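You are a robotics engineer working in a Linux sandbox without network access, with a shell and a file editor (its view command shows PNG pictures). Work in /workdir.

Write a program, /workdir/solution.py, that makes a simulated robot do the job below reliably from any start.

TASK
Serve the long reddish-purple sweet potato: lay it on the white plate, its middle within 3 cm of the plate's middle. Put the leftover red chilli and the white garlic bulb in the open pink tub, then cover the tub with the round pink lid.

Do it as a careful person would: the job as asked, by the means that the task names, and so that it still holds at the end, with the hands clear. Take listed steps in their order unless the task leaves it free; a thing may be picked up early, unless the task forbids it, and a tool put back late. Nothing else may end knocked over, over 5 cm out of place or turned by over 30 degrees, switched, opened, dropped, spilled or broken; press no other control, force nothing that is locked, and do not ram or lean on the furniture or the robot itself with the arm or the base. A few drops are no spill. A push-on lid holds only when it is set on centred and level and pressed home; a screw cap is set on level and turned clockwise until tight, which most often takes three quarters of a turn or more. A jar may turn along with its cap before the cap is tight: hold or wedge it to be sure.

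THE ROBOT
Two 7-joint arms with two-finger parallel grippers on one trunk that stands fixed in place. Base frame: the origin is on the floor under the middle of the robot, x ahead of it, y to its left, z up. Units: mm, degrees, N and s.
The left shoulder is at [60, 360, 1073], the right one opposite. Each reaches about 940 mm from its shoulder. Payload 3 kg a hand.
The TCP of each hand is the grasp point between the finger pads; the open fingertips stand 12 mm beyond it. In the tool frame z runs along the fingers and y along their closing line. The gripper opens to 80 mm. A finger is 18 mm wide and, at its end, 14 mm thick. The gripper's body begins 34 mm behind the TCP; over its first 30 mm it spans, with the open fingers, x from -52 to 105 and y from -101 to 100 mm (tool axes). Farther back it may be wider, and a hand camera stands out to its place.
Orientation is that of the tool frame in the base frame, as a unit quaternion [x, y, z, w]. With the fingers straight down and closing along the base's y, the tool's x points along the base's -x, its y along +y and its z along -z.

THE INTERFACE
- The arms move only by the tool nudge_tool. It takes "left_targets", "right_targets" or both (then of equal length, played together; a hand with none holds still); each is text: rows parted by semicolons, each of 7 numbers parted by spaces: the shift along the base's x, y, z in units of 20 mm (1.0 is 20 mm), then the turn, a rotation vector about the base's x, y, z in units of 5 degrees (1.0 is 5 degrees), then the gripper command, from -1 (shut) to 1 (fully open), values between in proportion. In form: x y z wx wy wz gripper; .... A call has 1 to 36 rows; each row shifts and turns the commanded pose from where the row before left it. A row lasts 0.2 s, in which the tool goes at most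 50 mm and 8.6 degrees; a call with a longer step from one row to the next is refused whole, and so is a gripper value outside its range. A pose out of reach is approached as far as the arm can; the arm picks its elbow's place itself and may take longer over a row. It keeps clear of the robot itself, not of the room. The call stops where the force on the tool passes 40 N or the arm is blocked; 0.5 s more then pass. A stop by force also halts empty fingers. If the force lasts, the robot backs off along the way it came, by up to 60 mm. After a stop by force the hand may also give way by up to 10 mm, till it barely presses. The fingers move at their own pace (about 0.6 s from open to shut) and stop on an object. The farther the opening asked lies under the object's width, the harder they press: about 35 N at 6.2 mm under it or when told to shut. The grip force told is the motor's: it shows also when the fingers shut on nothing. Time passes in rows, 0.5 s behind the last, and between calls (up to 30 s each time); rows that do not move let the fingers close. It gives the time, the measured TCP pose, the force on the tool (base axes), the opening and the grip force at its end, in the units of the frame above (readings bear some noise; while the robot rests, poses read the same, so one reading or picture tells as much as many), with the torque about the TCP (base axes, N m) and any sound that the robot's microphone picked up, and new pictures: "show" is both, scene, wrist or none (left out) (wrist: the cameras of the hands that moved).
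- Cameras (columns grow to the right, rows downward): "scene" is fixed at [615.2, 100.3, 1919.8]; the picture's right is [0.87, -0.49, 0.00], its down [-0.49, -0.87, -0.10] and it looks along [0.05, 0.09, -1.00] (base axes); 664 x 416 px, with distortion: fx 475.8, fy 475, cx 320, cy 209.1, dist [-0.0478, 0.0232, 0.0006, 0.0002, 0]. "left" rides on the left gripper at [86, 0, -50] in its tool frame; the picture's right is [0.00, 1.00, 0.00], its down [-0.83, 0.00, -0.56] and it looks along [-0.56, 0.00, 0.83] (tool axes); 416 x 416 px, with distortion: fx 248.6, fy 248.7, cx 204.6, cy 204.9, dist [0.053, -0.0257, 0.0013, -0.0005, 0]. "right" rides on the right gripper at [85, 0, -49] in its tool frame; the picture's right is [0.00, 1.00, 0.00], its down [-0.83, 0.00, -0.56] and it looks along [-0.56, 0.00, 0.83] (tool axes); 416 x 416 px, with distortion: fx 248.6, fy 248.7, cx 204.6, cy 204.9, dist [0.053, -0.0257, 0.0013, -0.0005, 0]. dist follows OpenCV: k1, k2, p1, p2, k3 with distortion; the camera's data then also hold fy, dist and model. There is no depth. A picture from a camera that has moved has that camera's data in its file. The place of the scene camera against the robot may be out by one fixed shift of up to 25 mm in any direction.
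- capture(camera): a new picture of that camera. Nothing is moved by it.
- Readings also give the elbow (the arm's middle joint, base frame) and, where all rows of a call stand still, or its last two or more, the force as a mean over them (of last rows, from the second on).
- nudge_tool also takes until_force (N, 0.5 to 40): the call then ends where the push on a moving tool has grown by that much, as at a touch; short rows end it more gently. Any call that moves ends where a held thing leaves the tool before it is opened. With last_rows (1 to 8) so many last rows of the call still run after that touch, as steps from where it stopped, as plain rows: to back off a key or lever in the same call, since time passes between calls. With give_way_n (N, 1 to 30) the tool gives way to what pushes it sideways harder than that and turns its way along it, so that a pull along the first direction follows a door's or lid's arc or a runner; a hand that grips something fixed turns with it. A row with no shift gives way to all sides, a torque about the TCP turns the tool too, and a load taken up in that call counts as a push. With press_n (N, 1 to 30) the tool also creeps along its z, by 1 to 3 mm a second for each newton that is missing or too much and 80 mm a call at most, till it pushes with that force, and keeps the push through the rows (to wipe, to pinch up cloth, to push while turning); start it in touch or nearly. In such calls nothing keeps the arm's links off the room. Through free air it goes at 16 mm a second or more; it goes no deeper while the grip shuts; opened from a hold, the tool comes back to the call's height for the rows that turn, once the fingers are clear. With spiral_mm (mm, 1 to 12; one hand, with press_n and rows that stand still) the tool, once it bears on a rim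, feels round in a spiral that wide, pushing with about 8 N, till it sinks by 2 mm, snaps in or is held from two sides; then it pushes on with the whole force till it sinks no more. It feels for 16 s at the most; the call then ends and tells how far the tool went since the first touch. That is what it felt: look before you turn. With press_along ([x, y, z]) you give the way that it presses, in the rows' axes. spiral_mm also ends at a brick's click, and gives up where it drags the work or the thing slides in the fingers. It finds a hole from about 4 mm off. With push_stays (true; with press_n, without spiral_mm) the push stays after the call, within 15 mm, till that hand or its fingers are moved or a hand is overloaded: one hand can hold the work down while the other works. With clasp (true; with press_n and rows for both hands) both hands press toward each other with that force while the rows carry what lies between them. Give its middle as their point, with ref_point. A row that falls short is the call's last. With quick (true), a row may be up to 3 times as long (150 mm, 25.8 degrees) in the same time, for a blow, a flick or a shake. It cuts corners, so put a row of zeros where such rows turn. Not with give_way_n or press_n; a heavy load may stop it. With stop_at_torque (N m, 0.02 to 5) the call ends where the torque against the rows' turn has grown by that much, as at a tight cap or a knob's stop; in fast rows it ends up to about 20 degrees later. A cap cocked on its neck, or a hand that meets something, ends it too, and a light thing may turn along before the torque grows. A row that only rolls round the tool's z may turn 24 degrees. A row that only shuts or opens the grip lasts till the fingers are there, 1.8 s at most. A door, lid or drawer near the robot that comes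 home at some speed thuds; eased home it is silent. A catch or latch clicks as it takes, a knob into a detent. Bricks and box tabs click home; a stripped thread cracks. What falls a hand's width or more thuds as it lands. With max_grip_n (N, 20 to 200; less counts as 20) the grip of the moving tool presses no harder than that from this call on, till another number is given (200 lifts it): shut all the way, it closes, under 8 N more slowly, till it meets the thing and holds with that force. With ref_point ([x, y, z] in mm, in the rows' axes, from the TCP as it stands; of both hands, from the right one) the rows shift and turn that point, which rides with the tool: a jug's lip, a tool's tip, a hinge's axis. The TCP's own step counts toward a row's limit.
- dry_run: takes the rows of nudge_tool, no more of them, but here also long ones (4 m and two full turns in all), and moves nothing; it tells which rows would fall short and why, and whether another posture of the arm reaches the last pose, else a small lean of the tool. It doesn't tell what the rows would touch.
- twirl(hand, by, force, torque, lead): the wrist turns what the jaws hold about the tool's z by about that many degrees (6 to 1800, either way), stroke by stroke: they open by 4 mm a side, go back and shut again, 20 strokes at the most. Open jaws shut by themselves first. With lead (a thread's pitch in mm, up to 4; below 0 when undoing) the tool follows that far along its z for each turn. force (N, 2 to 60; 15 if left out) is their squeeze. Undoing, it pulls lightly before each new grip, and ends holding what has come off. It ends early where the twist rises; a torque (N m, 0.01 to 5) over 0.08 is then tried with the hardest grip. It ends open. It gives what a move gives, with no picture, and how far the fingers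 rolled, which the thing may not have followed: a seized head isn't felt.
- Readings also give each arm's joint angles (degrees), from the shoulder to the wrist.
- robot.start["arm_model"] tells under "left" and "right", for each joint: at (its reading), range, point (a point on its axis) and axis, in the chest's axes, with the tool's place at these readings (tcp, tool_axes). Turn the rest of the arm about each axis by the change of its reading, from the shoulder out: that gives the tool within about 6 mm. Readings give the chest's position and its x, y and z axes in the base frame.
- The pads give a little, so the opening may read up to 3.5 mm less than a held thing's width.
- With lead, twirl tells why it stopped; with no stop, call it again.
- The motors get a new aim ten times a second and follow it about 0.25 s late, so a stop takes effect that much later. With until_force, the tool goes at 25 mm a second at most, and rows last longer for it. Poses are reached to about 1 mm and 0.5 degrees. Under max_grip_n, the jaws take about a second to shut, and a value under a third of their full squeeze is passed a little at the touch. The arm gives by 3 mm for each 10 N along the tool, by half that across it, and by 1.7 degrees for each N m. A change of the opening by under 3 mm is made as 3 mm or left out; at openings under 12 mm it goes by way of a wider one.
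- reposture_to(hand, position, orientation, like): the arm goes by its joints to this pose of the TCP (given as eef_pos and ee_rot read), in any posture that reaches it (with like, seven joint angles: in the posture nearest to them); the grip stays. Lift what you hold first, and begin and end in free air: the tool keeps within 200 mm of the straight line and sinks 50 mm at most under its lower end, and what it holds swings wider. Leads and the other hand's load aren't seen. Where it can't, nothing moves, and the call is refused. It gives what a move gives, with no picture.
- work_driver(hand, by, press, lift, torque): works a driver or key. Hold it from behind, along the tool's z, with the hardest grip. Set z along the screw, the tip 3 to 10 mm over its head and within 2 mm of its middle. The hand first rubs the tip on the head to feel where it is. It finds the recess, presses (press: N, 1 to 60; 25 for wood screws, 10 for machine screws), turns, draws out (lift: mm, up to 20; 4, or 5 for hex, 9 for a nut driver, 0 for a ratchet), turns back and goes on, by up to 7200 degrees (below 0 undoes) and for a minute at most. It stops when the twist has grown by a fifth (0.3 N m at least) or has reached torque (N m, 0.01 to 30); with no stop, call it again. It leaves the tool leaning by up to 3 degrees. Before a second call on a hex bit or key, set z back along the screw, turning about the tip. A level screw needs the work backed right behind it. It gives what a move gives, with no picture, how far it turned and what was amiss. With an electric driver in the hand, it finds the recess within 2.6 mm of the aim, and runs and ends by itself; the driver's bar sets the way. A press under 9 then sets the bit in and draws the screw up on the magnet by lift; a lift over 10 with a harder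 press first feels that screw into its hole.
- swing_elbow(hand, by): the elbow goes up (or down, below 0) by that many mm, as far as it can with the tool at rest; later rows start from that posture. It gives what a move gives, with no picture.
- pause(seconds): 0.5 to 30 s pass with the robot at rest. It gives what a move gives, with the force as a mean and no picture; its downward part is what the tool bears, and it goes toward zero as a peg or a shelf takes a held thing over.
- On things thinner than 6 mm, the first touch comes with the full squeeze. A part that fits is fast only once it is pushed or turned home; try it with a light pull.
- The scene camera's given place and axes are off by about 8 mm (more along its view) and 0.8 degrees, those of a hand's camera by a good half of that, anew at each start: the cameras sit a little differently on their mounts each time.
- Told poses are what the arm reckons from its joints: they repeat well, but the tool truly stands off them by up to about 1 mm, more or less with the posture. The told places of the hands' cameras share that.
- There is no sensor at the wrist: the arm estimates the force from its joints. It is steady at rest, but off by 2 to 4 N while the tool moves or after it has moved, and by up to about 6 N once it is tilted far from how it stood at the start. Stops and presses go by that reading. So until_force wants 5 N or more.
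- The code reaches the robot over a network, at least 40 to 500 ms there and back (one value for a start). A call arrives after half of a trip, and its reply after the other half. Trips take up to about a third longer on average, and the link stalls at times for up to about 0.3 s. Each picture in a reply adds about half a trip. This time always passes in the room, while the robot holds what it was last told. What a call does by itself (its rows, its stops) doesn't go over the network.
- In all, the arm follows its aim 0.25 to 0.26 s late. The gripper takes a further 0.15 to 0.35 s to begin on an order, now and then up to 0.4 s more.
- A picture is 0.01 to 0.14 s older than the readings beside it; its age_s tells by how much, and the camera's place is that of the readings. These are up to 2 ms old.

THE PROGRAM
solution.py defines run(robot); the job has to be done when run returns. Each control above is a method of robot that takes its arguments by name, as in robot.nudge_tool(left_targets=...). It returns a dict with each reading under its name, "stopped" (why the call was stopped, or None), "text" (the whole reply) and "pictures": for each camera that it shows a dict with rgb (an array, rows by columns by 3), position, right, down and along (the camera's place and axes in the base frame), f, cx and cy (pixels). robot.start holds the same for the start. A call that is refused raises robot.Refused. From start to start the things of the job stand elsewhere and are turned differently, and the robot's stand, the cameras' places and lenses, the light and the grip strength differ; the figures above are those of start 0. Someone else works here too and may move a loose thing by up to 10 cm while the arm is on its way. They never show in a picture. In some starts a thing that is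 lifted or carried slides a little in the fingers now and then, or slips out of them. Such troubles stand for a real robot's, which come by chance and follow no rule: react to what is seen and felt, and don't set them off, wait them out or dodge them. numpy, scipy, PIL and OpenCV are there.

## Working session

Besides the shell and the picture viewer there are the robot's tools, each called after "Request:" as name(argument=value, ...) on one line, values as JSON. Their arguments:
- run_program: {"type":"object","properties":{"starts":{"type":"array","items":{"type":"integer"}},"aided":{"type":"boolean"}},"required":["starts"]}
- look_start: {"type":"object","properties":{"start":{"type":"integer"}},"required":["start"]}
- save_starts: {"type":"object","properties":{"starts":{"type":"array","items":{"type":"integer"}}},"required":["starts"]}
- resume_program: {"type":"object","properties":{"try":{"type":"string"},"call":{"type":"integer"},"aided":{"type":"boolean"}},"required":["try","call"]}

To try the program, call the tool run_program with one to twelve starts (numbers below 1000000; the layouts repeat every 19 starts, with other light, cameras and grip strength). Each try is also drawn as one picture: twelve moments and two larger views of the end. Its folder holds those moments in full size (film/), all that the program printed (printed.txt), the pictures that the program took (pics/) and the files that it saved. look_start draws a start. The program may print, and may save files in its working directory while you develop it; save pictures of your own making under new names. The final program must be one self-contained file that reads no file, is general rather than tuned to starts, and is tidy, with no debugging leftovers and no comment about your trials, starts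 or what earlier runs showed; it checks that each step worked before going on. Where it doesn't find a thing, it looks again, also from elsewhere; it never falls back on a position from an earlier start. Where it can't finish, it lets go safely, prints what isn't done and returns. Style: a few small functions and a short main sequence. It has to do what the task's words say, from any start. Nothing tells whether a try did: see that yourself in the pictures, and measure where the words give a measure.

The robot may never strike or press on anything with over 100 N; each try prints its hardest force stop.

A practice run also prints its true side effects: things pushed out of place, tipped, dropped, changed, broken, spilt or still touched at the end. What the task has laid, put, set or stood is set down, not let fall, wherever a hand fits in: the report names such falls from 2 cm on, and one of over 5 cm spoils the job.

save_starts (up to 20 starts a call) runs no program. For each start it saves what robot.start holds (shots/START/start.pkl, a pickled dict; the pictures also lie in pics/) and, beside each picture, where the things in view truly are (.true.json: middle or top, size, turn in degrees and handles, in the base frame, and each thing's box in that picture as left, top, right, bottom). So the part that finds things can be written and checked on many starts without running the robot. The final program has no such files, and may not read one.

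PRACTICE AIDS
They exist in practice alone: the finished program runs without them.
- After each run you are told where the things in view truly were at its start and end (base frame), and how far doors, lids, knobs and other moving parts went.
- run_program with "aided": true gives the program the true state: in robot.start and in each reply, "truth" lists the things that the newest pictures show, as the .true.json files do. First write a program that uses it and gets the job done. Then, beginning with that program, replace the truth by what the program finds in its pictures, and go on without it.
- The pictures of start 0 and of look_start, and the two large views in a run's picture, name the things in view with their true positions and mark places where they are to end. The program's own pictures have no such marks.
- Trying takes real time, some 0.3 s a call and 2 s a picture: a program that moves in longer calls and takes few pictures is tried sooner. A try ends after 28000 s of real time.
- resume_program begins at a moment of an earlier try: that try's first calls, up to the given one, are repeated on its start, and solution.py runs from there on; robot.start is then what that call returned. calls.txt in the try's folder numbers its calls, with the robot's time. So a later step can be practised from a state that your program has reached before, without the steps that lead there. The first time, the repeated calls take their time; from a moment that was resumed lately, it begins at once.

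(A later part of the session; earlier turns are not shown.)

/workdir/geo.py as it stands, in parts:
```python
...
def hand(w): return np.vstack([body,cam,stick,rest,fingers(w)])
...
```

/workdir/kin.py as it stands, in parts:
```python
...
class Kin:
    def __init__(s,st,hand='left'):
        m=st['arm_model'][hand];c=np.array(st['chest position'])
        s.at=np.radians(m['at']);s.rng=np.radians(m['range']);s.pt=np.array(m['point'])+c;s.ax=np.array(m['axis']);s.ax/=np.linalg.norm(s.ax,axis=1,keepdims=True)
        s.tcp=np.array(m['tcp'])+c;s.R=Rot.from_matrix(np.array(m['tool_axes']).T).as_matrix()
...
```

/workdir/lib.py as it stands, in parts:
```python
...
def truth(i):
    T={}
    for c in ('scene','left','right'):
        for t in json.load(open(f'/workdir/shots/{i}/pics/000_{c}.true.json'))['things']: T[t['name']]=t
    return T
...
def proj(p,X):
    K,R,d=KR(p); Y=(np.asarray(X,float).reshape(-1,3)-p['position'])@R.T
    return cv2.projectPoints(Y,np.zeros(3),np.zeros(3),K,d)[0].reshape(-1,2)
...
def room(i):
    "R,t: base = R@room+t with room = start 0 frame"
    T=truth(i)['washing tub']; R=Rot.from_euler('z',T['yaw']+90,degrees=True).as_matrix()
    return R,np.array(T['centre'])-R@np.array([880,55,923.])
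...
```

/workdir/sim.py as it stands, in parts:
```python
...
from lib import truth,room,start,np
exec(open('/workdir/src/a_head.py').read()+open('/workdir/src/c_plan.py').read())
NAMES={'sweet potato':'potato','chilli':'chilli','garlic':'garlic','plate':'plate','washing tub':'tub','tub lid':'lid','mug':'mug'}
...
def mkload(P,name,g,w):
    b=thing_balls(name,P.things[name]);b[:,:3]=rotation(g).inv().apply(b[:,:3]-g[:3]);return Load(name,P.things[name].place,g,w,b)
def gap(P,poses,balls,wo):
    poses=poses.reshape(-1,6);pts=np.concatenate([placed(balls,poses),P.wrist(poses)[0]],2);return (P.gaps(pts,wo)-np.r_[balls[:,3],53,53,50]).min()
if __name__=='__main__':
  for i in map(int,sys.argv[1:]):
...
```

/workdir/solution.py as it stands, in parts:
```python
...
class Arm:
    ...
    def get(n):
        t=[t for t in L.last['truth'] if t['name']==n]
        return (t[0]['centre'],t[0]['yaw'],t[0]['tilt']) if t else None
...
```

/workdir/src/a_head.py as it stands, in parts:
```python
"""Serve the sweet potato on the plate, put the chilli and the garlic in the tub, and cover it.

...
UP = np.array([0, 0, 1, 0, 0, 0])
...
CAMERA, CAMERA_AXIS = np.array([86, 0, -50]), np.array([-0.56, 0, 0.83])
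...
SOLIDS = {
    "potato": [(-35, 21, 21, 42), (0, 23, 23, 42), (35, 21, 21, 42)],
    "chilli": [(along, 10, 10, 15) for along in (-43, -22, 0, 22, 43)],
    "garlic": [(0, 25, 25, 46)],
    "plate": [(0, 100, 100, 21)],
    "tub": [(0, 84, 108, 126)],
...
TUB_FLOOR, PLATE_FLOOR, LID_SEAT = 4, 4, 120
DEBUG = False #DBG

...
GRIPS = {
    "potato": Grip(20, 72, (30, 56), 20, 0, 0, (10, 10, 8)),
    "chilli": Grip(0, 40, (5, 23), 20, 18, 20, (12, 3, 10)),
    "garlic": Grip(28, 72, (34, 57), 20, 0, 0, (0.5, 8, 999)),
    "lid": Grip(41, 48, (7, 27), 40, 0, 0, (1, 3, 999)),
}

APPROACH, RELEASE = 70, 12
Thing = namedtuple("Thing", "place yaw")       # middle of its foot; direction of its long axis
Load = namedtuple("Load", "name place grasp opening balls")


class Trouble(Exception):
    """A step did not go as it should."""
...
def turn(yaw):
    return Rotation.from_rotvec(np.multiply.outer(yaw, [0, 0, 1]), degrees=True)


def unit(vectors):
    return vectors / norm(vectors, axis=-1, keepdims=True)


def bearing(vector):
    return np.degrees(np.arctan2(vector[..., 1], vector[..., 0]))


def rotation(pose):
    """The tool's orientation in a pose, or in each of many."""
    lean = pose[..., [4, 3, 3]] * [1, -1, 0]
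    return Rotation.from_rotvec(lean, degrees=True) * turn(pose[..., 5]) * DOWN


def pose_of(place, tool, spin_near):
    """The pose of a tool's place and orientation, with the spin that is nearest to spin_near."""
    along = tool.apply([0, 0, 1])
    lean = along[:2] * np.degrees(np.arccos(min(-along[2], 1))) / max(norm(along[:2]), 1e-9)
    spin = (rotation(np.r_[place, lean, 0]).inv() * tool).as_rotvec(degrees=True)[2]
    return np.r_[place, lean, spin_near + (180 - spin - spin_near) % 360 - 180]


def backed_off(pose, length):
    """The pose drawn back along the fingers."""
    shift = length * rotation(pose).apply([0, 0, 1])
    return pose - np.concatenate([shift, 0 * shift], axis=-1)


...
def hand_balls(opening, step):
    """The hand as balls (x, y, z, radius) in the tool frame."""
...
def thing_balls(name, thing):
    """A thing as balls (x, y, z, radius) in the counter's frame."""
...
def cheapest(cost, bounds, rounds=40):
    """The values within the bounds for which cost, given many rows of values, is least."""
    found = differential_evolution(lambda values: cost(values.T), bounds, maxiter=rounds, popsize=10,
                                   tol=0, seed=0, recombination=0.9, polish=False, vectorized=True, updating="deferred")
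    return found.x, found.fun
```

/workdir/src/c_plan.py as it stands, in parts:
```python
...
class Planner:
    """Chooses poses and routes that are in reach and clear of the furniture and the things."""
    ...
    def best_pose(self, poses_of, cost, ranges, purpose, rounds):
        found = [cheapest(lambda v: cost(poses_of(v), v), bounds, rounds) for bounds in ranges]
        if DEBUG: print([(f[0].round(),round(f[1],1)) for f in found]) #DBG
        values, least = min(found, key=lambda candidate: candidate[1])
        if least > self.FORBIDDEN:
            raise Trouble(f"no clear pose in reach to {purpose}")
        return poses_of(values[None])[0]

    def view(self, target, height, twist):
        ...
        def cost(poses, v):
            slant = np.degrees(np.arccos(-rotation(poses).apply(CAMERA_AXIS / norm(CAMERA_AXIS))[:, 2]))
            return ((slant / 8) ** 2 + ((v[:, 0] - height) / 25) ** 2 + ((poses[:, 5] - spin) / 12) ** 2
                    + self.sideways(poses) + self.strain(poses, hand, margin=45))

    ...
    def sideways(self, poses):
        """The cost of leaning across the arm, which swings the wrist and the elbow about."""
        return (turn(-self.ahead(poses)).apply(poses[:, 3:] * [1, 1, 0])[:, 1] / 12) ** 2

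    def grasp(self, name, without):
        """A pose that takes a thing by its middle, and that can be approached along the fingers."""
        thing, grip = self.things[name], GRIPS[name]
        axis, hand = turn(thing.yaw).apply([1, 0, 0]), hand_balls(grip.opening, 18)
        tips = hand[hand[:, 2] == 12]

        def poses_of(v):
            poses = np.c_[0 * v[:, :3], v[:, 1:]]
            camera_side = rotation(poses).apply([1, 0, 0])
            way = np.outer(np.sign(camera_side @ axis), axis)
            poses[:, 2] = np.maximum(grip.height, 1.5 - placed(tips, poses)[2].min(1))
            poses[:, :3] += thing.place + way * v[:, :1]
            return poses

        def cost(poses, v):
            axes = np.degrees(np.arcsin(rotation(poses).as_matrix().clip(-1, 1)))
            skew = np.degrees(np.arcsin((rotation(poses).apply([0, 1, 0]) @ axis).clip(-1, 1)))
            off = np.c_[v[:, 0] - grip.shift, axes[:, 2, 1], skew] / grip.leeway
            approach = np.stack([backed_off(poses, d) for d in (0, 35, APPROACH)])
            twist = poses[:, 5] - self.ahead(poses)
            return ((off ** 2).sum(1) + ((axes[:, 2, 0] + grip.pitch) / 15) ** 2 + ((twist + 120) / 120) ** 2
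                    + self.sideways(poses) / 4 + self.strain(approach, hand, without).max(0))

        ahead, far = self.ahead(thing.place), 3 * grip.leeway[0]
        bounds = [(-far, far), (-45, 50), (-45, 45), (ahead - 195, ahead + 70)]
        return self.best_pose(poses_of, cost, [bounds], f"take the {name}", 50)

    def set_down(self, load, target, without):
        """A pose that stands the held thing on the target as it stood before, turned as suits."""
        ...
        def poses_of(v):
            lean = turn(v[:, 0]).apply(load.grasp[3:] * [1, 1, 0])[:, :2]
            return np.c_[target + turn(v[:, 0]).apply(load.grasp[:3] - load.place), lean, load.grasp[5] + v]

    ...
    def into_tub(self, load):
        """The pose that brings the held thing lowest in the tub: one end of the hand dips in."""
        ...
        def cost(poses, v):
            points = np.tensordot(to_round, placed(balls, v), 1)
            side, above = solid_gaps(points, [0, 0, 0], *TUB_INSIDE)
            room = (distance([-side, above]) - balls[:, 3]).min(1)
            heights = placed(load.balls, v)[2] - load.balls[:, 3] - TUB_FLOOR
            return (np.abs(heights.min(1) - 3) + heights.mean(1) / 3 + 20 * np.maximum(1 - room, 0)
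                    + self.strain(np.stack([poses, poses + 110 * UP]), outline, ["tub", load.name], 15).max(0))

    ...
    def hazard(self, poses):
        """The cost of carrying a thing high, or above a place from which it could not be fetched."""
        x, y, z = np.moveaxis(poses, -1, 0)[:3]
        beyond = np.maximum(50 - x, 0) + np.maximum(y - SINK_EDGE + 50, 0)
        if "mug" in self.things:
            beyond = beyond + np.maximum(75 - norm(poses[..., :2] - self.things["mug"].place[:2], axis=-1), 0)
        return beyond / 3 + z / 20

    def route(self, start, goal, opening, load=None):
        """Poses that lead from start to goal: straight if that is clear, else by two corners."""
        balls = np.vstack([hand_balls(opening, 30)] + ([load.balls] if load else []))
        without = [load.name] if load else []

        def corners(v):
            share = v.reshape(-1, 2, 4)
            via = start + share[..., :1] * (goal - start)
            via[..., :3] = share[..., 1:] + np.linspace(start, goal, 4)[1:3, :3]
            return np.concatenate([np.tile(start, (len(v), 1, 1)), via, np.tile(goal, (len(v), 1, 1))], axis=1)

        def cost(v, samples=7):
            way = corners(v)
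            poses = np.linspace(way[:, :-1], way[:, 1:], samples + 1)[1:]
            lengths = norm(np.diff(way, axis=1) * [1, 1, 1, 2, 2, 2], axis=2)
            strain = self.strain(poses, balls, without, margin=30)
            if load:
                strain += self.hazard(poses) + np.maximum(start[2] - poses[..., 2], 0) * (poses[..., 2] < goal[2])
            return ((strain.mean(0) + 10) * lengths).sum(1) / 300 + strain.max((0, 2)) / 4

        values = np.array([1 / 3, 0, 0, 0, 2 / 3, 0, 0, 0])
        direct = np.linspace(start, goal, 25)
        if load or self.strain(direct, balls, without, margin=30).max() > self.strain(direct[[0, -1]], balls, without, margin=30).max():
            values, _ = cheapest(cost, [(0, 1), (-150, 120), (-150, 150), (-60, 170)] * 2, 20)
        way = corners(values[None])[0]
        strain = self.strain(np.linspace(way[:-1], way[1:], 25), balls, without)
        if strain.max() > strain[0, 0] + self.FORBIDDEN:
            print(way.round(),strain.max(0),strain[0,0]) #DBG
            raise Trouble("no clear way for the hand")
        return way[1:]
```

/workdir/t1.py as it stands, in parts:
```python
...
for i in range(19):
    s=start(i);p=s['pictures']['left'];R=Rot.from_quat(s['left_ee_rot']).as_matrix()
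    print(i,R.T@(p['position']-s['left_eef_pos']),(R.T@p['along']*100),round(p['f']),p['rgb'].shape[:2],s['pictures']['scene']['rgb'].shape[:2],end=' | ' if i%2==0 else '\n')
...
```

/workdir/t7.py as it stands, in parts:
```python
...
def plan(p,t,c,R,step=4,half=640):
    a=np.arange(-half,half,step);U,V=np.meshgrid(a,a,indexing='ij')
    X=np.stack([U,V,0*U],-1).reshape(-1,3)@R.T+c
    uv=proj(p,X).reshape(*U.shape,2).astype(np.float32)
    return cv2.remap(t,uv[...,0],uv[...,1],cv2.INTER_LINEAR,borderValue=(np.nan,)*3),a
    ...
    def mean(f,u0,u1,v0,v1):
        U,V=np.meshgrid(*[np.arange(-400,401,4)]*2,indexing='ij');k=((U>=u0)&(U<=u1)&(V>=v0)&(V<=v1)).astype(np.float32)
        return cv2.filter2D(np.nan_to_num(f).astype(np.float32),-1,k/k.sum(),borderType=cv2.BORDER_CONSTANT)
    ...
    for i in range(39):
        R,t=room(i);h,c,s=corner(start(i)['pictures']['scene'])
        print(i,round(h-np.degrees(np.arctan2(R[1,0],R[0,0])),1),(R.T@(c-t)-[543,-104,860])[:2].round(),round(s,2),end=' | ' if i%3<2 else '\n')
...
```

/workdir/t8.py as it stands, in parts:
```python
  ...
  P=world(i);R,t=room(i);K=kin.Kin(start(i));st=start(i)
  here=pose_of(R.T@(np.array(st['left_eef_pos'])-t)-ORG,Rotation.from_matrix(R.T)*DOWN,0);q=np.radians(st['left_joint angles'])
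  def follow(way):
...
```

```bash
cd /workdir/src && cat > d_act.py <<'E'


# ---------------------------------------------------------------- moving

def as_rows(places, tools, gripper):
    """The rows of nudge_tool that lead through the places and orientations of the base frame."""
    turns = (tools[1:] * tools[:-1].inv()).as_rotvec(degrees=True)
    steps = np.c_[np.diff(places, axis=0) / 20, turns / 5, np.full(len(turns), gripper)]
    return [" ".join(f"{value:.4f}" for value in step) for step in steps]


def park_right_arm(robot):
    """Draw the right hand straight back from the counter, then to its own side."""
    start = np.array(robot.start["right_eef_pos"])
    back, aside = [260, start[1], start[2]], [260, -260, 1250]
    places = np.vstack([np.linspace(start, back, 12), np.linspace(back, aside, 12)[1:]])
    robot.nudge_tool(right_targets="; ".join(as_rows(places, Rotation.identity(len(places)), 1)))


class Hand:
    """The left hand, moved in the counter's frame."""

    def __init__(self, robot, heading, corner):
        self.robot, self.heading, self.corner = robot, heading, corner
        self.shoulder = self.local(np.add(robot.start["chest position"], robot.start["arm_model"]["left"]["point"][0]))
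        self.gripper = 1
        self.read(robot.start)

    def local(self, place):
        return self.heading.inv().apply(place - self.corner)

    def read(self, reply):
        place = self.local(np.array(reply["left_eef_pos"]))
        tool = self.heading.inv() * Rotation.from_quat(reply["left_ee_rot"])
        self.pose = pose_of(place, tool, bearing(place - self.shoulder) + reply["left_joint angles"][6])
        self.opening = reply["left_opening"]
        self.last = reply #DBG

    def move(self, poses, step=35, **options):
        """Go through the poses in straight lines. Returns why the hand was stopped, or None."""
        path = [self.pose]
        for pose in poses:
            change = pose - path[-1]
            count = int(max(norm(change[:3]) / step, norm(change[3:]) / 7)) + 1
            path.extend(np.linspace(path[-1], pose, count + 1)[1:])
        path = np.array(path)
        rows = as_rows(self.heading.apply(path[:, :3]), self.heading * rotation(path), self.gripper)
        for first in range(0, len(rows), 36):
            reply = self.robot.nudge_tool(left_targets="; ".join(rows[first:first + 36]), **options)
            self.read(reply)
            if reply["stopped"]:
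                break
        log("move", self, poses[-1]) #DBG
        return reply["stopped"]

    def go(self, poses, step=35):
        """Go through free air."""
        stopped = self.move(poses, step)
        if stopped or norm(self.pose - poses[-1]) > 12:
            raise Trouble(f"the hand did not get where it was to go ({stopped or 'out of reach'})")

    def feel(self, pose):
        """Go slowly toward a pose until something is touched. Returns the way that is left."""
        self.move([pose], step=5, until_force=6)
        return norm(self.pose[:3] - pose[:3])

    def set_opening(self, opening, **options):
        self.gripper = min(opening, 80) / 40 - 1
        rows = [f"0 0 0 0 0 0 {self.gripper:.4f}"] * 3
        self.read(self.robot.nudge_tool(left_targets="; ".join(rows), **options))
        log("grip", self, self.pose) #DBG


# ---------------------------------------------------------------- the job

class Job:
    """Looks at the counter, and takes and places things on it."""

    def __init__(self, robot):
        park_right_arm(robot)
        self.hand = Hand(robot, *find_counter(robot))
        self.eye = Eye(self.hand)
        self.plan = Planner(self.hand.shoulder)
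        self.things, self.load = self.plan.things, None

    def travel(self, goal):
        way = self.plan.route(self.hand.pose, goal, self.hand.opening, self.load)
        self.hand.go(way, 25 if self.load else 35)

    def look(self):
        """Bring the places of the things in view up to date, and return their names."""
        seen = self.eye.things(self.things, self.load and self.load.name)
        self.things.update(seen)
        return seen

    def look_at(self, target, height, twist=-165):
        self.travel(self.plan.view(np.array(target, float), height, twist))
        return self.look()

    def survey(self):
        for view in VIEWS:
            self.look_at(*view)
        for name in SOLIDS:
            if name not in self.things:
                self.find(name)

    def find(self, name):
        """Look for a thing from above where it was last seen, and then from elsewhere."""
        last = [(self.things[name].place, 340)] if name in self.things else []
        for view in last + VIEWS[::-1]:
            if name in self.look_at(*view):
                return
        raise Trouble(f"the {name} is not to be seen")

    def apart(self, name, other):
        return norm(self.things[name].place[:2] - self.things[other].place[:2])

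    def approach(self, name, choose, stand_off):
        """Go to just before the chosen pose and look again; choose anew while the thing moves."""
        for _ in range(4):
            before, pose = self.things[name].place, choose()
            self.travel(stand_off(pose))
            self.look()
            shift = self.things[name].place - before
            if norm(shift) < 8:
                pose[:3] += shift
                self.hand.go([stand_off(pose)])
                return pose
        raise Trouble(f"the {name} does not stay in its place")

    def check_hold(self, name):
        least, most = GRIPS[name].holding
        if not least < self.hand.opening < most:
            raise Trouble(f"the {name} is not in the hand")

    def pick(self, name):
        grip = GRIPS[name]
        self.hand.set_opening(grip.opening)
        grasp = self.approach(name, lambda: self.plan.grasp(name, [name]), lambda pose: backed_off(pose, APPROACH))
        if self.hand.feel(grasp) > 8:
            raise Trouble(f"something is in the way of the fingers at the {name}")
        self.hand.set_opening(0, max_grip_n=grip.force)
        self.check_hold(name)
        thing, grasp = self.things.pop(name), self.hand.pose
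        balls = thing_balls(name, thing)
        balls[:, :3] = rotation(grasp).inv().apply(balls[:, :3] - grasp[:3])
        self.load = Load(name, thing, grasp, self.hand.opening, balls)
        self.hand.go([grasp + 20 * UP], step=8)
        self.check_hold(name)

    def release(self, place, widen):
        load, self.load = self.load, None
        self.things[load.name] = Thing(place, load.thing.yaw + self.hand.pose[5] - load.grasp[5])
        self.hand.set_opening(self.hand.opening + widen)

    def set_on(self, goal, height):
        """Set the held thing on the middle of another."""
        def choose():
            return self.plan.set_down(self.load, self.things[goal].place + [0, 0, height], [goal])

        pose = self.approach(goal, choose, lambda pose: pose + 45 * UP)
        self.check_hold(self.load.name)
        self.hand.feel(pose - 12 * UP)
        self.release(self.things[goal].place + [0, 0, height], 22)
        self.hand.go([backed_off(self.hand.pose, APPROACH)], step=15)

    def set_into_tub(self):
        pose = self.approach("tub", lambda: self.plan.into_tub(self.load), lambda pose: pose + 110 * UP)
        self.check_hold(self.load.name)
        if self.hand.feel(pose - 2 * UP) > 12:
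            raise Trouble("the hand does not get down into the tub")
        self.release(self.things["tub"].place + [0, 0, TUB_FLOOR], RELEASE)
        self.hand.go([self.hand.pose + 110 * UP], step=10)

    def let_go(self):
        """Lower what is still held until it is borne, open the hand and draw it back."""
        if self.load and self.hand.opening > GRIPS[self.load.name].holding[0]:
            self.hand.feel(self.hand.pose - (self.hand.pose[2] - 10) * UP)
        if self.load:
            self.release(self.hand.pose[:3] * [1, 1, 0], 22)
        else:
            self.hand.set_opening(self.hand.opening + 22)
        self.hand.move([backed_off(self.hand.pose, 40)], step=10)

    def put(self, name, goal):
        """Bring a thing to its goal, and see that it is there; try again after a mishap."""
        for _ in range(5):
            try:
                self.pick(name)
                if goal == "plate":
                    self.set_on(goal, PLATE_FLOOR)
                elif name == "lid":
                    self.set_on(goal, LID_SEAT)
                else:
                    self.set_into_tub()
            except Trouble as trouble:
                print(f"Trying again: {trouble}.")
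                self.let_go()
            self.find(name)
            if self.apart(name, goal) < TOLERANCE[name]:
                return
        raise Trouble(f"the {name} would not go to the {goal}")


def run(robot):
    job, steps = Job(robot), list(STEPS)
    try:
        job.survey()
        while steps:
            job.put(*steps[0])
            steps.pop(0)
        job.look_at(*VIEWS[-1])
    except Trouble as trouble:
        print(f"Stopped because {trouble}. Not done:", ", ".join(f"{name} to {goal}" for name, goal in steps))
    finish(job) #DBG
E
cat > b_aided.py <<'E'

import pickle
np.set_printoptions(precision=1,suppress=True,linewidth=200)
NAMES={'sweet potato':'potato','chilli':'chilli','garlic':'garlic','plate':'plate','washing tub':'tub','tub lid':'lid','mug':'mug'}
def find_counter(robot):
    r=robot.capture(camera='scene')
    T=[t for t in robot.start['truth']+r['truth'] if t['name']=='washing tub'][0]
    h=turn(T['yaw']+90);RECORD.append(('scene',r['pictures']['scene']['position'],r['truth'],None))
    return h,np.array(T['centre'])-h.apply([337,159,63])
class Eye:
    def __init__(s,hand): s.hand=hand;s.prev={}
    def things(s,known,held):
        r=s.hand.robot.capture(camera='left');out={}
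        RECORD.append(('left',r['pictures']['left']['position'],r['truth'],(held,s.hand.opening,s.hand.pose,dict((k,tuple(v)) for k,v in known.items()))))
        for t in r['truth']:
            n=NAMES.get(t['name'])
            if n and n!=held and 'centre' in t:
                p=s.hand.local(np.array(t['centre']));p[2]-=t['size'][2]/2
                if p[2]<2.5:p[2]=0
                out[n]=Thing(p,t.get('yaw',0)-s.hand.heading.as_rotvec(degrees=True)[2])
                if n in known and norm(known[n].place-p)>5: LOG.append(f'   SEEN {n} {p} was {known[n].place} tilt {t.get("tilt")}');print(LOG[-1])
        return out
E
cat > z_log.py <<'E'

import pickle
np.set_printoptions(precision=1,suppress=True,linewidth=200)
LOG=[];RECORD=[]
def log(what,h,want):
    r=h.last
    LOG.append(f"{r['time']:.1f} {what} {h.pose} err {h.pose-want} F {r['left_contact_force']} q {np.round(r['left_joint angles'])} op {h.opening} {r['stopped'] or ''}")
def finish(job):
    open('log.txt','w').write('\n'.join(LOG));pickle.dump(RECORD,open('record.pkl','wb'))
E
cd /workdir; python3 - <<'E'
s=open('src/a_head.py').read()
s=s.replace('"name place grasp opening balls"','"name thing grasp opening balls"')
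s=s.replace("APPROACH, RELEASE = 70, 12\n",'''APPROACH, RELEASE = 70, 12
STEPS = [("potato", "plate"), ("chilli", "tub"), ("garlic", "tub"), ("lid", "tub")]
TOLERANCE = {"potato": 18, "chilli": 80, "garlic": 80, "lid": 10}
VIEWS = [((220, 340, 0), 400, -10), ((130, 220, 0), 400, -110), ((210, 340, 0), 420, -180)]
''')
open('src/a_head.py','w').write(s)
s=open('src/c_plan.py').read()
s=s.replace("load.grasp[:3] - load.place","load.grasp[:3] - load.thing.place").replace('        without = [load.name] if load else []\n','').replace("balls, without, margin=30","balls, margin=30").replace("25), balls, without)","25), balls)").replace('["tub", load.name], 15','["tub", "chilli"], 15')
open('src/c_plan.py','w').write(s)
s=open('sim.py').read().replace("Load(name,P.things[name].place,","Load(name,P.things.pop(name),");open('sim.py','w').write(s)
E
cat > mk.sh <<'E'
#!/bin/bash
cd /workdir/src
case $1 in
 aided) cat a_head.py z_log.py b_aided.py c_plan.py d_act.py > ../solution.py;;
 dev) cat a_head.py z_log.py b_see.py c_plan.py d_act.py > ../solution.py;;
 final) cat a_head.py b_see.py c_plan.py d_act.py | grep -v '#DBG' > ../solution.py;;
esac
cd ..; python3 -c "import solution" && wc -l solution.py
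E
chmod +x mk.sh; ./mk.sh aided
cat > fake.py <<'E'
"kinematic stand-in for the robot"
import sys,time,importlib,kin
from lib import *
import solution as S
class Fake:
    class Refused(Exception):pass
    def __init__(s,i):
        s.start=start(i);T={}
        for j in (i%19,i%19+19):
            T.update({k:v for k,v in truth(j).items() if 'centre' in v})
        R,t=room(i);h=np.degrees(np.arctan2(R[1,0],R[0,0]))
        T['mug']=dict(name='mug',centre=R@[750,263,910]+t,size=[119,80,100],yaw=60+h)
        s.T=T;s.start['truth']=list(T.values());s.K=kin.Kin(s.start);s.q=np.radians(s.start['left_joint angles'])
        s.p=np.array(s.start['left_eef_pos']);s.R=Rot.from_quat(s.start['left_ee_rot']);s.op=80;s.held=None;s.t=0;s.qmin=s.q.copy();s.qmax=s.q.copy()
    def reply(s):
        return {'left_eef_pos':s.p.copy(),'left_ee_rot':s.R.as_quat(),'left_joint angles':np.degrees(s.q),'left_opening':s.op,'stopped':None,'time':s.t,'left_contact_force':[0,0,0],'truth':list(s.T.values()),'pictures':{c:{'position':0} for c in('left','scene')}}
    def capture(s,camera): return s.reply()
    def nudge_tool(s,left_targets=None,right_targets=None,**k):
        for r in (left_targets.split(';') if left_targets else []):
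            v=np.array(r.split(),float);assert np.linalg.norm(v[:3])<=2.5 and np.linalg.norm(v[3:6])<=1.72
            s.p=s.p+20*v[:3];s.R=Rot.from_rotvec(5*v[3:6],degrees=True)*s.R;s.q=s.K.ik(s.q,s.p,s.R.as_matrix(),n=3);s.t+=.2
            s.qmin=np.minimum(s.qmin,s.q);s.qmax=np.maximum(s.qmax,s.q)
            op=40*(v[6]+1)
            if op==0 and not s.held:
                s.held=min(('sweet potato','chilli','garlic','tub lid'),key=lambda n:np.linalg.norm(s.T[n]['centre']-s.p));s.op={'s':45,'c':14,'g':46,'t':20}[s.held[0]];s.rel=s.R.inv().apply(s.T[s.held]['centre']-s.p)
            elif op>0:
                if s.held: s.T[s.held]['centre'][2]=860+s.T[s.held]['size'][2]/2+(120 if s.held=='tub lid' else 4)
                s.held=None;s.op=op
            if s.held: s.T[s.held]['centre']=s.p+s.R.apply(s.rel)
        return s.reply()
if __name__=='__main__':
  for i in map(int,sys.argv[1:]):
    t=time.time();F=Fake(i);S.LOG.clear();S.run(F);print(i,'cpu %.0f sim %.0f'%(time.time()-t,F.t),np.degrees(F.qmin).round(),np.degrees(F.qmax).round())
E
python3 fake.py 0 8 2>&1 | cut -c1-220
```

```text
587 solution.py
   SEEN chilli [349.8 105.1   4. ] was [337. 159.   4.] tilt 0
   SEEN garlic [339.9 104.7   4. ] was [337. 159.   4.] tilt 14
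0 cpu 13 sim 99 [ -19.  -13.  -15.   40.  -26.   20. -182.] [ 29.  74.  35. 139.  23. 110.  34.]
[[  78.  431.   37.    5.  -26.  -77.]
 [ 202.  432.  201.   11.   -1. -131.]
 [ 345.  206.  202.   18.   24. -185.]
 [ 349.  199.  170.   18.   26. -189.]] [  39.7   10.  2042. ] 39.73593464253895
Trying again: no clear way for the hand.
   SEEN chilli [ 83.9 412.1   4. ] was [ 77.8 431.    0. ] tilt 0
[[  78.  431.   41.    5.  -26.  -77.]
 [ 140.  434.  191.    7.  -21.  -90.]
 [ 347.  200.  191.   18.   25. -189.]
 [ 349.  198.  170.   18.   25. -190.]] [   0.     9.5 2041.9] 0.0
Trying again: no clear way for the hand.
   SEEN chilli [ 83.9 412.1   4. ] was [ 77.7 431.    0. ] tilt 0
[[  78.  431.   41.    5.  -26.  -77.]
 [ 167.  445.  201.   10.   -8. -118.]
 [ 352.  198.  185.   18.   25. -189.]
 [ 349.  198.  170.   18.   25. -190.]] [   0.    12.  2042.2] 0.0
Trying again: no clear way for the hand.
   SEEN chilli [ 83.9 412.1   4. ] was [ 77.7 431.    0. ] tilt 0
[[  78.  431.   41.    5.  -26.  -77.]
 [ 140.  434.  191.    7.  -21.  -90.]
 [ 347.  200.  191.   18.   25. -189.]
 [ 349.  198.  170.   18.   25. -190.]] [   0.     9.5 2042. ] 0.0
Trying again: no clear way for the hand.
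   SEEN chilli [ 83.9 412.1   4. ] was [ 77.7 431.    0. ] tilt 0
[[  78.  431.   41.    5.  -26.  -77.]
 [ 140.  434.  191.    7.  -21.  -90.]
 [ 347.  200.  191.   18.   25. -189.]
 [ 349.  198.  170.   18.   25. -190.]] [   0.     9.5 2042. ] 0.0
Trying again: no clear way for the hand.
   SEEN chilli [ 83.9 412.1   4. ] was [ 77.7 431.    0. ] tilt 0
Stopped because the chilli would not go to the tub. Not done: chilli to tub, garlic to tub, lid to tub
8 cpu 27 sim 96 [ -29.  -87.  -94.  123.  -58.   23. -138.] [ 41. -16.  -3. 165.  -2.  93.  -3.]
```

```bash
cd /workdir; sed -i 's/110 \* UP/TUB_RISE * UP/g' src/c_plan.py src/d_act.py; sed -i 's/^APPROACH, RELEASE = 70, 12/APPROACH, RELEASE, TUB_RISE = 70, 12, 135/' src/a_head.py; ./mk.sh aided; (python3 fake.py 0 1 2 3 4 5 6 7 8 9 > /tmp/a.txt 2>&1 & python3 fake.py 10 11 12 13 14 15 16 17 18 > /tmp/b.txt 2>&1; wait); cat /tmp/a.txt /tmp/b.txt | grep -v SEEN | cut -c1-200
```

```text
587 solution.py
0 cpu 22 sim 102 [ -15.  -13.  -18.   40.  -26.   20. -182.] [ 32.  73.  35. 139.  24. 110.  34.]
1 cpu 20 sim 101 [ -20.  -24.  -15.   40.  -40.   21. -183.] [ 29.  73.  31. 135.  19. 109.  30.]
2 cpu 21 sim 97 [ -59.  -31.   -5.   39.  -52.   11. -197.] [ 24.  80.  71. 146.  26. 110.  44.]
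3 cpu 22 sim 93 [  -5.  -27.  -30.   39.  -26.   21. -184.] [ 41.  75.  24. 139.  38. 109.   3.]
[[ 417.  369.   61.   18.    9. -151.]
 [ 353.  385.  153.   19.    3. -169.]
 [ 259.  215.  278.   19.    0. -178.]
 [ 337.  159.  206.   20.   -3. -187.]] [ 306.6 1799.6    6.5] 8.938173294067383
Trying again: no clear way for the hand.
4 cpu 28 sim 112 [  -2.  -39.  -39.   63.  -41.   17. -174.] [ 50.  53.  18. 154.  31. 101.  60.]
[[ 417.  369.   61.   18.    9. -151.]
 [ 346.  391.  153.   19.    3. -170.]
 [ 280.  237.  273.   19.    1. -174.]
 [ 337.  159.  206.   20.   -3. -187.]] [1212.8 1223.3    6.5] 0.8564704656600952
Trying again: no clear way for the hand.
5 cpu 25 sim 115 [ -10.  -37.  -55.   41.  -24.   12. -178.] [ 60.  71.  21. 149.  37. 106.  45.]
[[ 417.  369.   61.   18.    9. -151.]
 [ 353.  385.  153.   19.    4. -169.]
 [ 259.  215.  278.   19.    0. -178.]
 [ 337.  159.  206.   20.   -3. -187.]] [ 306.  1800.6    6.5] 0.8564854860305786
Trying again: no clear way for the hand.
6 cpu 27 sim 117 [ -40.  -40.  -22.   75.  -61.   10. -181.] [ 34.  52.  42. 164.  16.  97.  63.]
7 cpu 20 sim 106 [  -3.  -13.  -40.   37.  -26.   20. -183.] [ 49.  77.  22. 137.  54. 110.  21.]
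[[ 417.  369.   61.   18.   10. -151.]
 [ 350.  386.  156.   19.    2. -174.]
 [ 318.  212.  281.   20.   -2. -184.]
 [ 337.  159.  206.   20.   -3. -187.]] [ 597.  1393.4    6.5] 0.8685838580131531
Trying again: no clear way for the hand.
8 cpu 32 sim 117 [ -29.  -85. -120.  119.  -79.   -0. -160.] [ 93.   9.  -3. 164.  -2.  93.  81.]
9 cpu 21 sim 103 [  -7.  -30.  -26.   39.  -25.   21. -181.] [ 38.  74.  23. 143.  34. 110.  26.]
[[ 417.  369.   61.   18.    9. -151.]
 [ 353.  385.  153.   19.    3. -169.]
 [ 259.  215.  278.   19.    0. -178.]
 [ 337.  159.  206.   20.   -3. -187.]] [ 306.5 1799.5    6.5] 8.698613166809082
Trying again: no clear way for the hand.
10 cpu 29 sim 112 [  -5.  -26.  -37.   64.  -42.   17. -174.] [ 48.  53.  21. 153.  31. 101.  61.]
[[ 417.  369.   61.   18.    9. -151.]
 [ 353.  385.  153.   19.    4. -169.]
 [ 259.  215.  278.   19.    0. -178.]
 [ 337.  159.  206.   20.   -3. -187.]] [ 306.  1800.6    6.5] 0.8564697504043579
Trying again: no clear way for the hand.
11 cpu 26 sim 112 [  -0.  -46. -137.   73.  -26.   20. -211.] [134.  76.   6. 155.  82.  97.  21.]
[[ 417.  369.   61.   18.   10. -151.]
 [ 344.  391.  157.   20.   -2. -184.]
 [ 288.  215.  242.   18.    6. -161.]
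 [ 337.  159.  206.   20.   -3. -187.]] [1118.6  890.1    6.5] 0.8685910105705261
Trying again: no clear way for the hand.
12 cpu 30 sim 118 [ -82.  -61.  -16.  115.  -64.   11. -175.] [-16.  30.  39. 167.  62.  91.  80.]
[[ 417.  369.   61.   18.    9. -151.]
 [ 351.  389.  153.   19.    3. -170.]
 [ 217.  254.  288.   20.   -2. -184.]
 [ 337.  159.  206.   20.   -3. -187.]] [ 650.2 1058.2    6.5] 0.8564704656600952
Trying again: no clear way for the hand.
13 cpu 26 sim 106 [   5.  -28.  -77.   41.  -33.   10. -185.] [ 75.  74.  17. 146.  55. 105.  34.]
[[ 417.  369.   61.   18.    9. -151.]
 [ 349.  392.  155.   19.    1. -176.]
 [ 334.  282.  221.   20.   -2. -184.]
 [ 337.  159.  206.   20.   -3. -187.]] [737.9 988.3   6.5] 9.931049346923828
Trying again: no clear way for the hand.
14 cpu 28 sim 111 [  -1.  -38. -149.   75.  -35.   16. -202.] [148.  68.   7. 156.  66.  98.  16.]
[[ 417.  369.   61.   18.   10. -151.]
 [ 343.  388.  163.   20.   -2. -185.]
 [ 301.  300.  213.   19.    1. -176.]
 [ 337.  159.  206.   20.   -3. -187.]] [575.1 481.2   6.5] 0.8685910105705261
Trying again: no clear way for the hand.
15 cpu 31 sim 116 [ -79.  -61.  -42.  115.  -61.   13. -174.] [ -5.  32.  35. 167.  66.  91.  74.]
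[[ 417.  369.   61.   18.    9. -151.]
 [ 353.  385.  153.   19.    3. -169.]
 [ 259.  215.  278.   19.    0. -178.]
 [ 337.  159.  206.   20.   -3. -187.]] [ 306.6 1799.6    6.5] 1.8086965084075928
Trying again: no clear way for the hand.
16 cpu 27 sim 113 [  -5.  -32.  -36.   63.  -43.   17. -176.] [ 47.  53.  19. 153.  38. 100.  62.]
[[ 417.  369.   61.   18.    9. -151.]
 [ 369.  381.  150.   18.    7. -157.]
 [ 228.  197.  284.   19.   -1. -181.]
 [ 337.  159.  206.   20.   -3. -187.]] [ 693.6 2351.7    6.5] 0.8564610481262207
Trying again: no clear way for the hand.
17 cpu 25 sim 118 [-161.  -75.   -2.   40.  -38.   10. -181.] [ 14.  29. 182. 150.  59. 106.  41.]
18 cpu 20 sim 101 [  -7.  -22.  -37.   38.  -26.   22. -182.] [ 44.  76.  24. 136.  43. 110.  27.]
```

```bash
cd /workdir; python3 - <<'E'
s=open('src/c_plan.py').read()
a=s.index("    def route(")
s=s[:a]+'''    def route(self, start, goal, opening, load=None):
        """Poses that lead from start to goal: straight if that is clear, else by two corners."""
        balls = np.vstack([hand_balls(opening, 30)] + ([load.balls] if load else []))
        direct = self.strain(np.linspace(start, goal, 25), balls, margin=30)
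        if not load and direct.max() <= max(direct[0], direct[-1]) < self.FORBIDDEN:
            return [goal]

        def corners(v):
            ways = np.tile([start, start, goal, goal], (len(v), 1, 1))
            ways[:, 1:3, :3] += v[:, :6].reshape(-1, 2, 3)
            ways[:, 1:3, 3:] = start[3:] + v[:, 6:, None] * (goal - start)[3:]
            return ways

        def cost(v):
            ways = corners(v)
            poses = np.linspace(ways[:, :-1], ways[:, 1:], 11)[1:]
            lengths = norm(np.diff(ways, axis=1) * [1, 1, 1, 2, 2, 2], axis=2)
            strain = self.strain(poses, balls, margin=30)
            if load:
                strain += self.hazard(poses) + np.maximum(min(start[2], goal[2]) - poses[..., 2], 0)
            return ((strain.mean(0) + 10) * lengths).sum(1) / 300 + strain.max((0, 2)) / 4

        for rounds in (20, 80):
            values, _ = cheapest(cost, [(-150, 90), (-120, 120), (-40, 170)] * 2 + [(0, 1)] * 2, rounds)
            way = corners(values[None])[0]
            strain = self.strain(np.linspace(way[:-1], way[1:], 25), balls)
            if strain.max() < strain[0, 0] + 12:
                break
        if DEBUG: print(way.round(),strain.max(0),strain[0,0],rounds) #DBG
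        if strain.max() > strain[0, 0] + self.FORBIDDEN:
            raise Trouble("no clear way for the hand")
        return way[1:]
'''
s=s.replace("approach = np.stack([backed_off(poses, d) for d in (0, 35, APPROACH)])","approach = np.stack([poses, backed_off(poses, APPROACH / 2), backed_off(poses, APPROACH),\n                                 poses + [-30, 0, 115, 0, 0, 0]])")
s=s.replace("((twist + 120) / 120) ** 2","((twist + 130) / 70) ** 2")
open('src/c_plan.py','w').write(s)
E
./mk.sh aided; sed -i 's/^    t=time.time();F=Fake(i)/    S.DEBUG=len(sys.argv)<4;t=time.time();F=Fake(i)/' fake.py; python3 fake.py 0 4 | cut -c1-200 | grep -v array
```

```text
591 solution.py
[[  50.  484.   40.   -0.    0. -178.]
 [  52.  365.   83.   -0.    0. -174.]
 [  84.  203.   70.   -0.    0. -166.]
 [ 108.  167.   69.   -0.    0. -161.]] [0.  0.  0.1] 0.0 20
[[  31.  374.   35.    3.  -15.  -77.]
 [  84.  281.   89.   15.  -21. -119.]
 [ 265.  165.  196.   26.  -28. -161.]
 [ 355.  113.  206.   32.  -31. -183.]] [0.  0.  1.4] 0.0 20
   SEEN chilli [348.4 105.    4. ] was [337. 159.   4.] tilt 0
[[ 250.  186.  250.   34.   -8. -188.]
 [ 236.  258.  238.   25.   -7. -172.]
 [ 245.  484.  116.   -0.   -4. -133.]
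 [ 238.  493.   98.   -1.   -4. -132.]] [0. 0. 0.] 0.0 20
[[ 237.  489.   48.   -1.   -4. -132.]
 [ 290.  458.   74.    7.  -13. -147.]
 [ 335.  213.  205.   21.  -28. -174.]
 [ 339.  108.  202.   25.  -33. -182.]] [0.4 0.4 2.1] 0.03731510788202286 20
   SEEN garlic [341.5 104.7   4. ] was [337. 159.   4.] tilt 14
[[ 250.  186.  250.   34.   -8. -188.]
 [ 276.  305.  210.   36.   -8.  -22.]
 [ 374.  389.  134.   36.   -9.   -5.]
 [ 376.  379.   97.   36.   -9.   -4.]] [ 0.   0.7 18. ] 0.0 80
[[417. 370.  61.  36.  -9.  -4.]
 [352. 399. 173.  35. -11.  -8.]
 [338. 234. 204.  34. -13. -12.]
 [337. 160. 206.  33. -16. -16.]] [12.   8.7  6.5] 0.8564760088920593 20
[[ 299.  177.  205.   33.  -16.  -16.]
 [ 278.  182.  239.   35.  -14.  -65.]
 [ 236.  189.  330.   37.  -10. -151.]
 [ 233.  187.  366.   38.   -9. -189.]] [0. 0. 0.] 0.0 20
0 cpu 21 sim 92 [  -6.  -13.  -31.   38.  -26.   21. -183.] [ 41.  75.  24. 139.  44. 110.  -5.]
[[140. 478.  40.   5.  -0.  -3.]
 [ 83. 402.  80.   5.  -0.  -4.]
 [ 78. 282.  70.   5.  -0.  -3.]
 [115. 184.  69.   5.  -0.  -4.]] [0. 0. 0.] 0.008750845678150654 20
[[  59.  410.   35.   -0.  -15.  -91.]
 [  43.  384.   67.    5.  -18. -111.]
 [ 249.  189.  183.   15.  -24. -147.]
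 [ 368.  116.  197.   24.  -29. -179.]] [0.1 0.  0.9] 8.932431228458881e-05 20
   SEEN chilli [358.9 107.9   4. ] was [337. 159.   4.] tilt 0
[[ 251.  189.  250.   34.   -9. -191.]
 [ 230.  274.  218.   27.   -7. -181.]
 [ 238.  449.  138.   11.   -2. -158.]
 [ 277.  506.   98.    3.    1. -146.]] [0. 0. 0.] 0.0 20
[[ 281.  507.   48.    3.    1. -146.]
 [ 305.  484.   53.    5.    4. -153.]
 [ 295.  241.  220.   14.   17. -188.]
 [ 352.  205.  191.   19.   24. -206.]] [0.8 2.4 2.3] 0.0 20
   SEEN garlic [353.2 207.5   4. ] was [337. 159.   4.] tilt 14
[[ 251.  189.  250.   34.   -9. -191.]
 [ 268.  258.  219.   29.    4.  -52.]
 [ 361.  363.  132.   26.   12.   26.]
 [ 387.  354.  102.   26.   13.   34.]] [0.  0.  1.7] 0.0 20
[[417. 369.  61.  26.  13.  34.]
 [359. 397. 164.  26.  11.  31.]
 [329. 279. 224.  27.   4.  16.]
 [337. 159. 206.  28.  -5.  -2.]] [10.8 13.2  6.5] 0.8564767837524414 80
[[ 304.  165.  210.   28.   -5.   -2.]
 [ 265.  179.  257.   33.   -7.  -83.]
 [ 238.  189.  331.   36.   -9. -157.]
 [ 233.  191.  364.   38.  -10. -192.]] [0. 0. 0.] 0.0 20
4 cpu 22 sim 100 [  -2.  -39.  -55.   65.  -27.   21. -185.] [ 65.  60.  19. 153.  35. 101.  35.]
```

```bash
cd /workdir; python3 - <<'E'
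s=open('src/c_plan.py').read()
s=s.replace('''            slant = np.degrees(np.arccos(-rotation(poses).apply(CAMERA_AXIS / norm(CAMERA_AXIS))[:, 2]))
            return ((slant / 8)''','''            return ((slant(poses) / 8)''')
s=s.replace('''    def grasp(self, name, without):''','''    def grasp(self, name):''')
s=s.replace('''        tips = hand[hand[:, 2] == 12]
''','''        tips, body = hand[hand[:, 2] == 12], hand[hand[:, 2] < -30]
        below = [other for other, _, _ in SUPPORTS if thing.place[2] > 0 and other in self.things
                 and norm(self.things[other].place[:2] - thing.place[:2]) < 110]
''')
s=s.replace('''                    + self.sideways(poses) / 4 + self.strain(approach, hand, without).max(0))''','''                    + (slant(poses) / 25) ** 2 + self.sideways(poses) / 4 + self.strain(poses, body, margin=12)
                    + self.strain(approach, hand, [name] + below).max(0))''')
open('src/c_plan.py','w').write(s)
s=open('src/a_head.py').read()
s=s.replace('''def pose_of(''','''def slant(poses):
    """How far the hand's camera looks away from straight down."""
    return np.degrees(np.arccos(-rotation(poses).apply(unit(CAMERA_AXIS))[:, 2]))


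def pose_of(''')
s=s.replace("DEBUG = False","SUPPORTS = [(\"tub\", 80, TUB_FLOOR), (\"plate\", 95, PLATE_FLOOR), (\"lid\", 115, 20)]\nDEBUG = False")
open('src/a_head.py','w').write(s)
s=open('src/d_act.py').read()
s=s.replace("self.plan.grasp(name, [name])","self.plan.grasp(name)")
open('src/d_act.py','w').write(s)
E
./mk.sh aided;  python3 fake.py 0 4 | cut -c1-200 | grep -v array | grep -A3 '^\[\[41[67]';  (python3 fake.py 0 1 2 3 4 5 6 7 8 9 > /tmp/a.txt 2>&1 & python3 fake.py 10 11 12 13 14 15 16 17 18 > /tmp/b.txt 2>&1; wait); cat /tmp/a.txt /tmp/b.txt | grep -v SEEN | cut -c1-200
```

```text
599 solution.py
[[417. 369.  61.  36.  -3.  16.]
 [378. 389. 165.  36.  -3.  16.]
 [350. 231. 224.  35.  -8.   8.]
 [337. 159. 206.  35. -10.   4.]] [ 9.5 15.3  6.5] 2.360480546951294 80
--
[[417. 369.  61.  26.  13.  34.]
 [345. 398. 173.  27.   5.  19.]
 [337. 230. 216.  28.  -2.   4.]
 [337. 159. 206.  28.  -5.  -2.]] [14.1 10.9  6.5] 0.8564767837524414 80
0 cpu 44 sim 92 [  -6.  -13.  -28.   39.  -26.   21. -183.] [ 42.  75.  27. 137.  33. 110.  15.]
1 cpu 33 sim 91 [  -7.  -24.  -26.   39.  -30.   21. -185.] [ 41.  75.  25. 135.  32. 109.  16.]
2 cpu 33 sim 97 [ -24.  -31.   -6.   41.  -34.   18. -186.] [ 26.  77.  42. 137.   9. 110.  27.]
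3 cpu 34 sim 92 [  -6.  -27.  -28.   39.  -26.   21. -184.] [ 42.  75.  25. 138.  34. 109.  15.]
4 cpu 36 sim 101 [  -4.  -39.  -20.   64.  -40.    8. -183.] [ 30.  49.  16. 155.  14. 101.  54.]
5 cpu 36 sim 103 [ -27.  -37.  -14.   40.  -52.   21. -187.] [ 23.  63.  40. 145.  12. 106.  53.]
6 cpu 37 sim 104 [ -38.  -40.  -22.   79.  -58.   18. -186.] [ 33.  47.  38. 161.  18.  97.  50.]
7 cpu 34 sim 98 [ -20.  -13.  -16.   40.  -43.   22. -182.] [ 33.  73.  33. 134.  19. 110.  21.]
8 cpu 28 sim 98 [ -29.  -85. -111.  123.  -79.    3. -150.] [ 88.  25.  -3. 164.   6.  93.  50.]
9 cpu 16 sim 103 [ -22.  -30.  -15.   39.  -44.   16. -183.] [ 32.  73.  36. 139.  18. 110.  22.]
10 cpu 38 sim 101 [  -5.  -31.  -58.   65.  -31.   13. -189.] [ 66.  61.  20. 155.  40. 101.  29.]
11 cpu 37 sim 99 [   0.  -46.  -62.   81.  -44.   20. -201.] [ 71.  60.   6. 155.  64.  97.  16.]
12 cpu 29 sim 106 [-145.  -61.  -15.  114.  -73.   15. -178.] [-16.  33. 117. 166.  24.  91.  84.]
13 cpu 37 sim 93 [   5.  -28.  -55.   57.  -23.   18. -187.] [ 58.  71.  18. 144.  37. 105.  33.]
14 cpu 26 sim 100 [  -6.  -38.  -43.   81.  -34.   21. -196.] [ 44.  51.   7. 156.  40.  98.  32.]
15 cpu 29 sim 104 [ -92.  -61.  -14.  115.  -63.   15. -172.] [-13.  28.  51. 167.  14.  91.  78.]
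16 cpu 26 sim 101 [  -9.  -32.  -14.   63.  -48.   22. -186.] [ 31.  51.  24. 151.  12. 100.  58.]
17 cpu 36 sim 90 [  -7.  -18.  -48.   57.  -23.   21. -185.] [ 52.  68.  23. 144.  29. 106.  36.]
18 cpu 45 sim 101 [  -7.  -22.  -34.   39.  -26.   22. -182.] [ 45.  76.  24. 135.  37. 110.  22.]
```

```bash
cd /workdir; python3 - <<'E'
s=open('src/c_plan.py').read()
s=s.replace('''        bounds = [(-far, far), (-45, 50), (-45, 45), (ahead - 195, ahead + 70)]
        return self.best_pose(poses_of, cost, [bounds], f"take the {name}", 50)''','''        ranges = [[(-far, far), (-45, 50), (-45, 45), (ahead + twist, ahead + twist + 90)] for twist in (-200, -110, -20)]
        return self.best_pose(poses_of, cost, ranges, f"take the {name}", 35)''')
s=s.replace("(slant(poses) / 25) ** 2","(slant(poses) / 35) ** 4")
open('src/c_plan.py','w').write(s)
E
./mk.sh aided;  python3 fake.py 0 4 | cut -c1-250 | grep -B1 -A3 '^\[\[41[67]' ; python3 fake.py 0 8 | grep array | sed 's/np.float64//g; s/array//g' | cut -c1-200
```

```text
599 solution.py
[(([389., -10.,   9., -22.]), (8.1))]
[(([ 400.,   21.,   13., -137.]), (4.9))]
[(([ 421.,   34.,   -6., -190.]), (0.0))]
[(([  -0.,    4.,    0., -178.]), (1.2)), (([  0.,  -4.,   1., -18.]), (8.7)), (([ 0., -4., -0., -1.]), (4.0))]
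[(([13.]), (0.1))]
[(([ 340.,   32.,  -11., -195.]), (0.3))]
[(([  18.,   -2.,   -3., -122.]), (23.6)), (([ 18.,   1.,  -3., -77.]), (3.4)), (([ 19.,   3.,  -2., -32.]), (24.5))]
[(([  38.,   30.,   76.,   41.,    4., -214.]), (39.2)), (([  24.,  -49.,   68.,   34.,  -34., -181.]), (29.2)), (([ 46.,   2., 100.,  40., -27., 100.]), (129.4))]
[(([ 337.,   34.,   -8., -188.]), (0.4))]
[(([   0.,    2.,   -1., -129.]), (1.3)), (([ -0.,  -4.,  -5., -49.]), (3.9)), (([-0., -3., -8., 41.]), (7.5))]
[(([  28.,   41.,   74.,   37.,    8., -215.]), (54.9)), (([   2.,  -51.,   67.,   25.,  -34., -183.]), (44.9)), (([40.,  1., 94., 49.,  3., 10.]), (82.1))]
[(([ 337.,   34.,   -8., -188.]), (0.4))]
[(([   0.,   36.,   -3., -180.]), (26.1)), (([ -3.,  36.,  -2., -97.]), (1118.7)), (([-0., 36., -3., 17.]), (64.9))]
[(([-12.]), (6.5))]
[(([ 330.,   38.,    8., -176.]), (2.3))]
[(([  -3.,   45.,   28., -140.]), (916.5)), (([  -3.,   50.,   39., -116.]), (3823.1)), (([-1., 41., 18., 64.]), (447.5))]
[(([ 397.,   45.,    7., -153.]), (15.7))]
[(([  -3.,   45.,   28., -140.]), (916.5)), (([  -3.,   50.,   39., -116.]), (3823.1)), (([-1., 41., 18., 64.]), (447.5))]
[(([ 397.,   45.,    7., -153.]), (15.7))]
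[(([  -3.,   45.,   28., -140.]), (916.5)), (([  -3.,   50.,   39., -116.]), (3823.1)), (([-1., 41., 18., 64.]), (447.5))]
[(([ 397.,   45.,    7., -153.]), (15.7))]
[(([  -3.,   45.,   28., -140.]), (916.5)), (([  -3.,   50.,   39., -116.]), (3823.1)), (([-1., 41., 18., 64.]), (447.5))]
[(([ 397.,   45.,    7., -153.]), (15.7))]
[(([408., -12.,   3.,  -7.]), (7.5))]
[(([ 400.,   19.,   15., -132.]), (5.0))]
[(([ 422.,   33.,    2., -176.]), (0.0))]
[(([ -19.,    3.,   -0., -164.]), (12.5)), (([ 5.,  1., -3., -5.]), (4.0)), (([  7.,   2., -12.,   8.]), (7.0))]
[(([-126.]), (4.4))]
[(([ 353.,   25.,   -5., -188.]), (1.8))]
[(([ 20.,  -2., -19., -91.]), (9.9)), (([ 23.,  -1., -21., -83.]), (9.0)), (([ -8.,  -0., -22.,  89.]), (25.5))]
[(([  28.,   35.,   60.,   27.,   17., -214.]), (9.2)), (([   5.,   43.,   62.,   18.,   27., -186.]), (9.6)), (([ 44., -27.,  64.,  28., -23.,  81.]), (10.3))]
[(([ 337.,   35.,   -6., -186.]), (0.4))]
[(([  -0.,    5.,    3., -137.]), (0.8)), (([  0.,   7.,   2., -58.]), (2.5)), (([-0., -2., -0.,  4.]), (3.3))]
[(([  15.,   46.,   56.,   19.,   24., -207.]), (30.1)), (([  11.,   48.,   59.,   18.,   29., -186.]), (34.4)), (([ 40., -21.,  61.,  26., -21.,  79.]), (38.1))]
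[(([ 337.,   35.,   -6., -186.]), (0.4))]
[(([   1.,    3.,   36., -127.]), (62.2)), (([ -0.,  23.,   9., -75.]), (86.7)), (([-0., 26., 12., 34.]), (22.5))]
[(([-36.]), (6.9))]
[(([ 341.,   38.,   -6., -186.]), (0.8))]
[(([ 422.,   33.,    2., -176.]), (0.0))]
```

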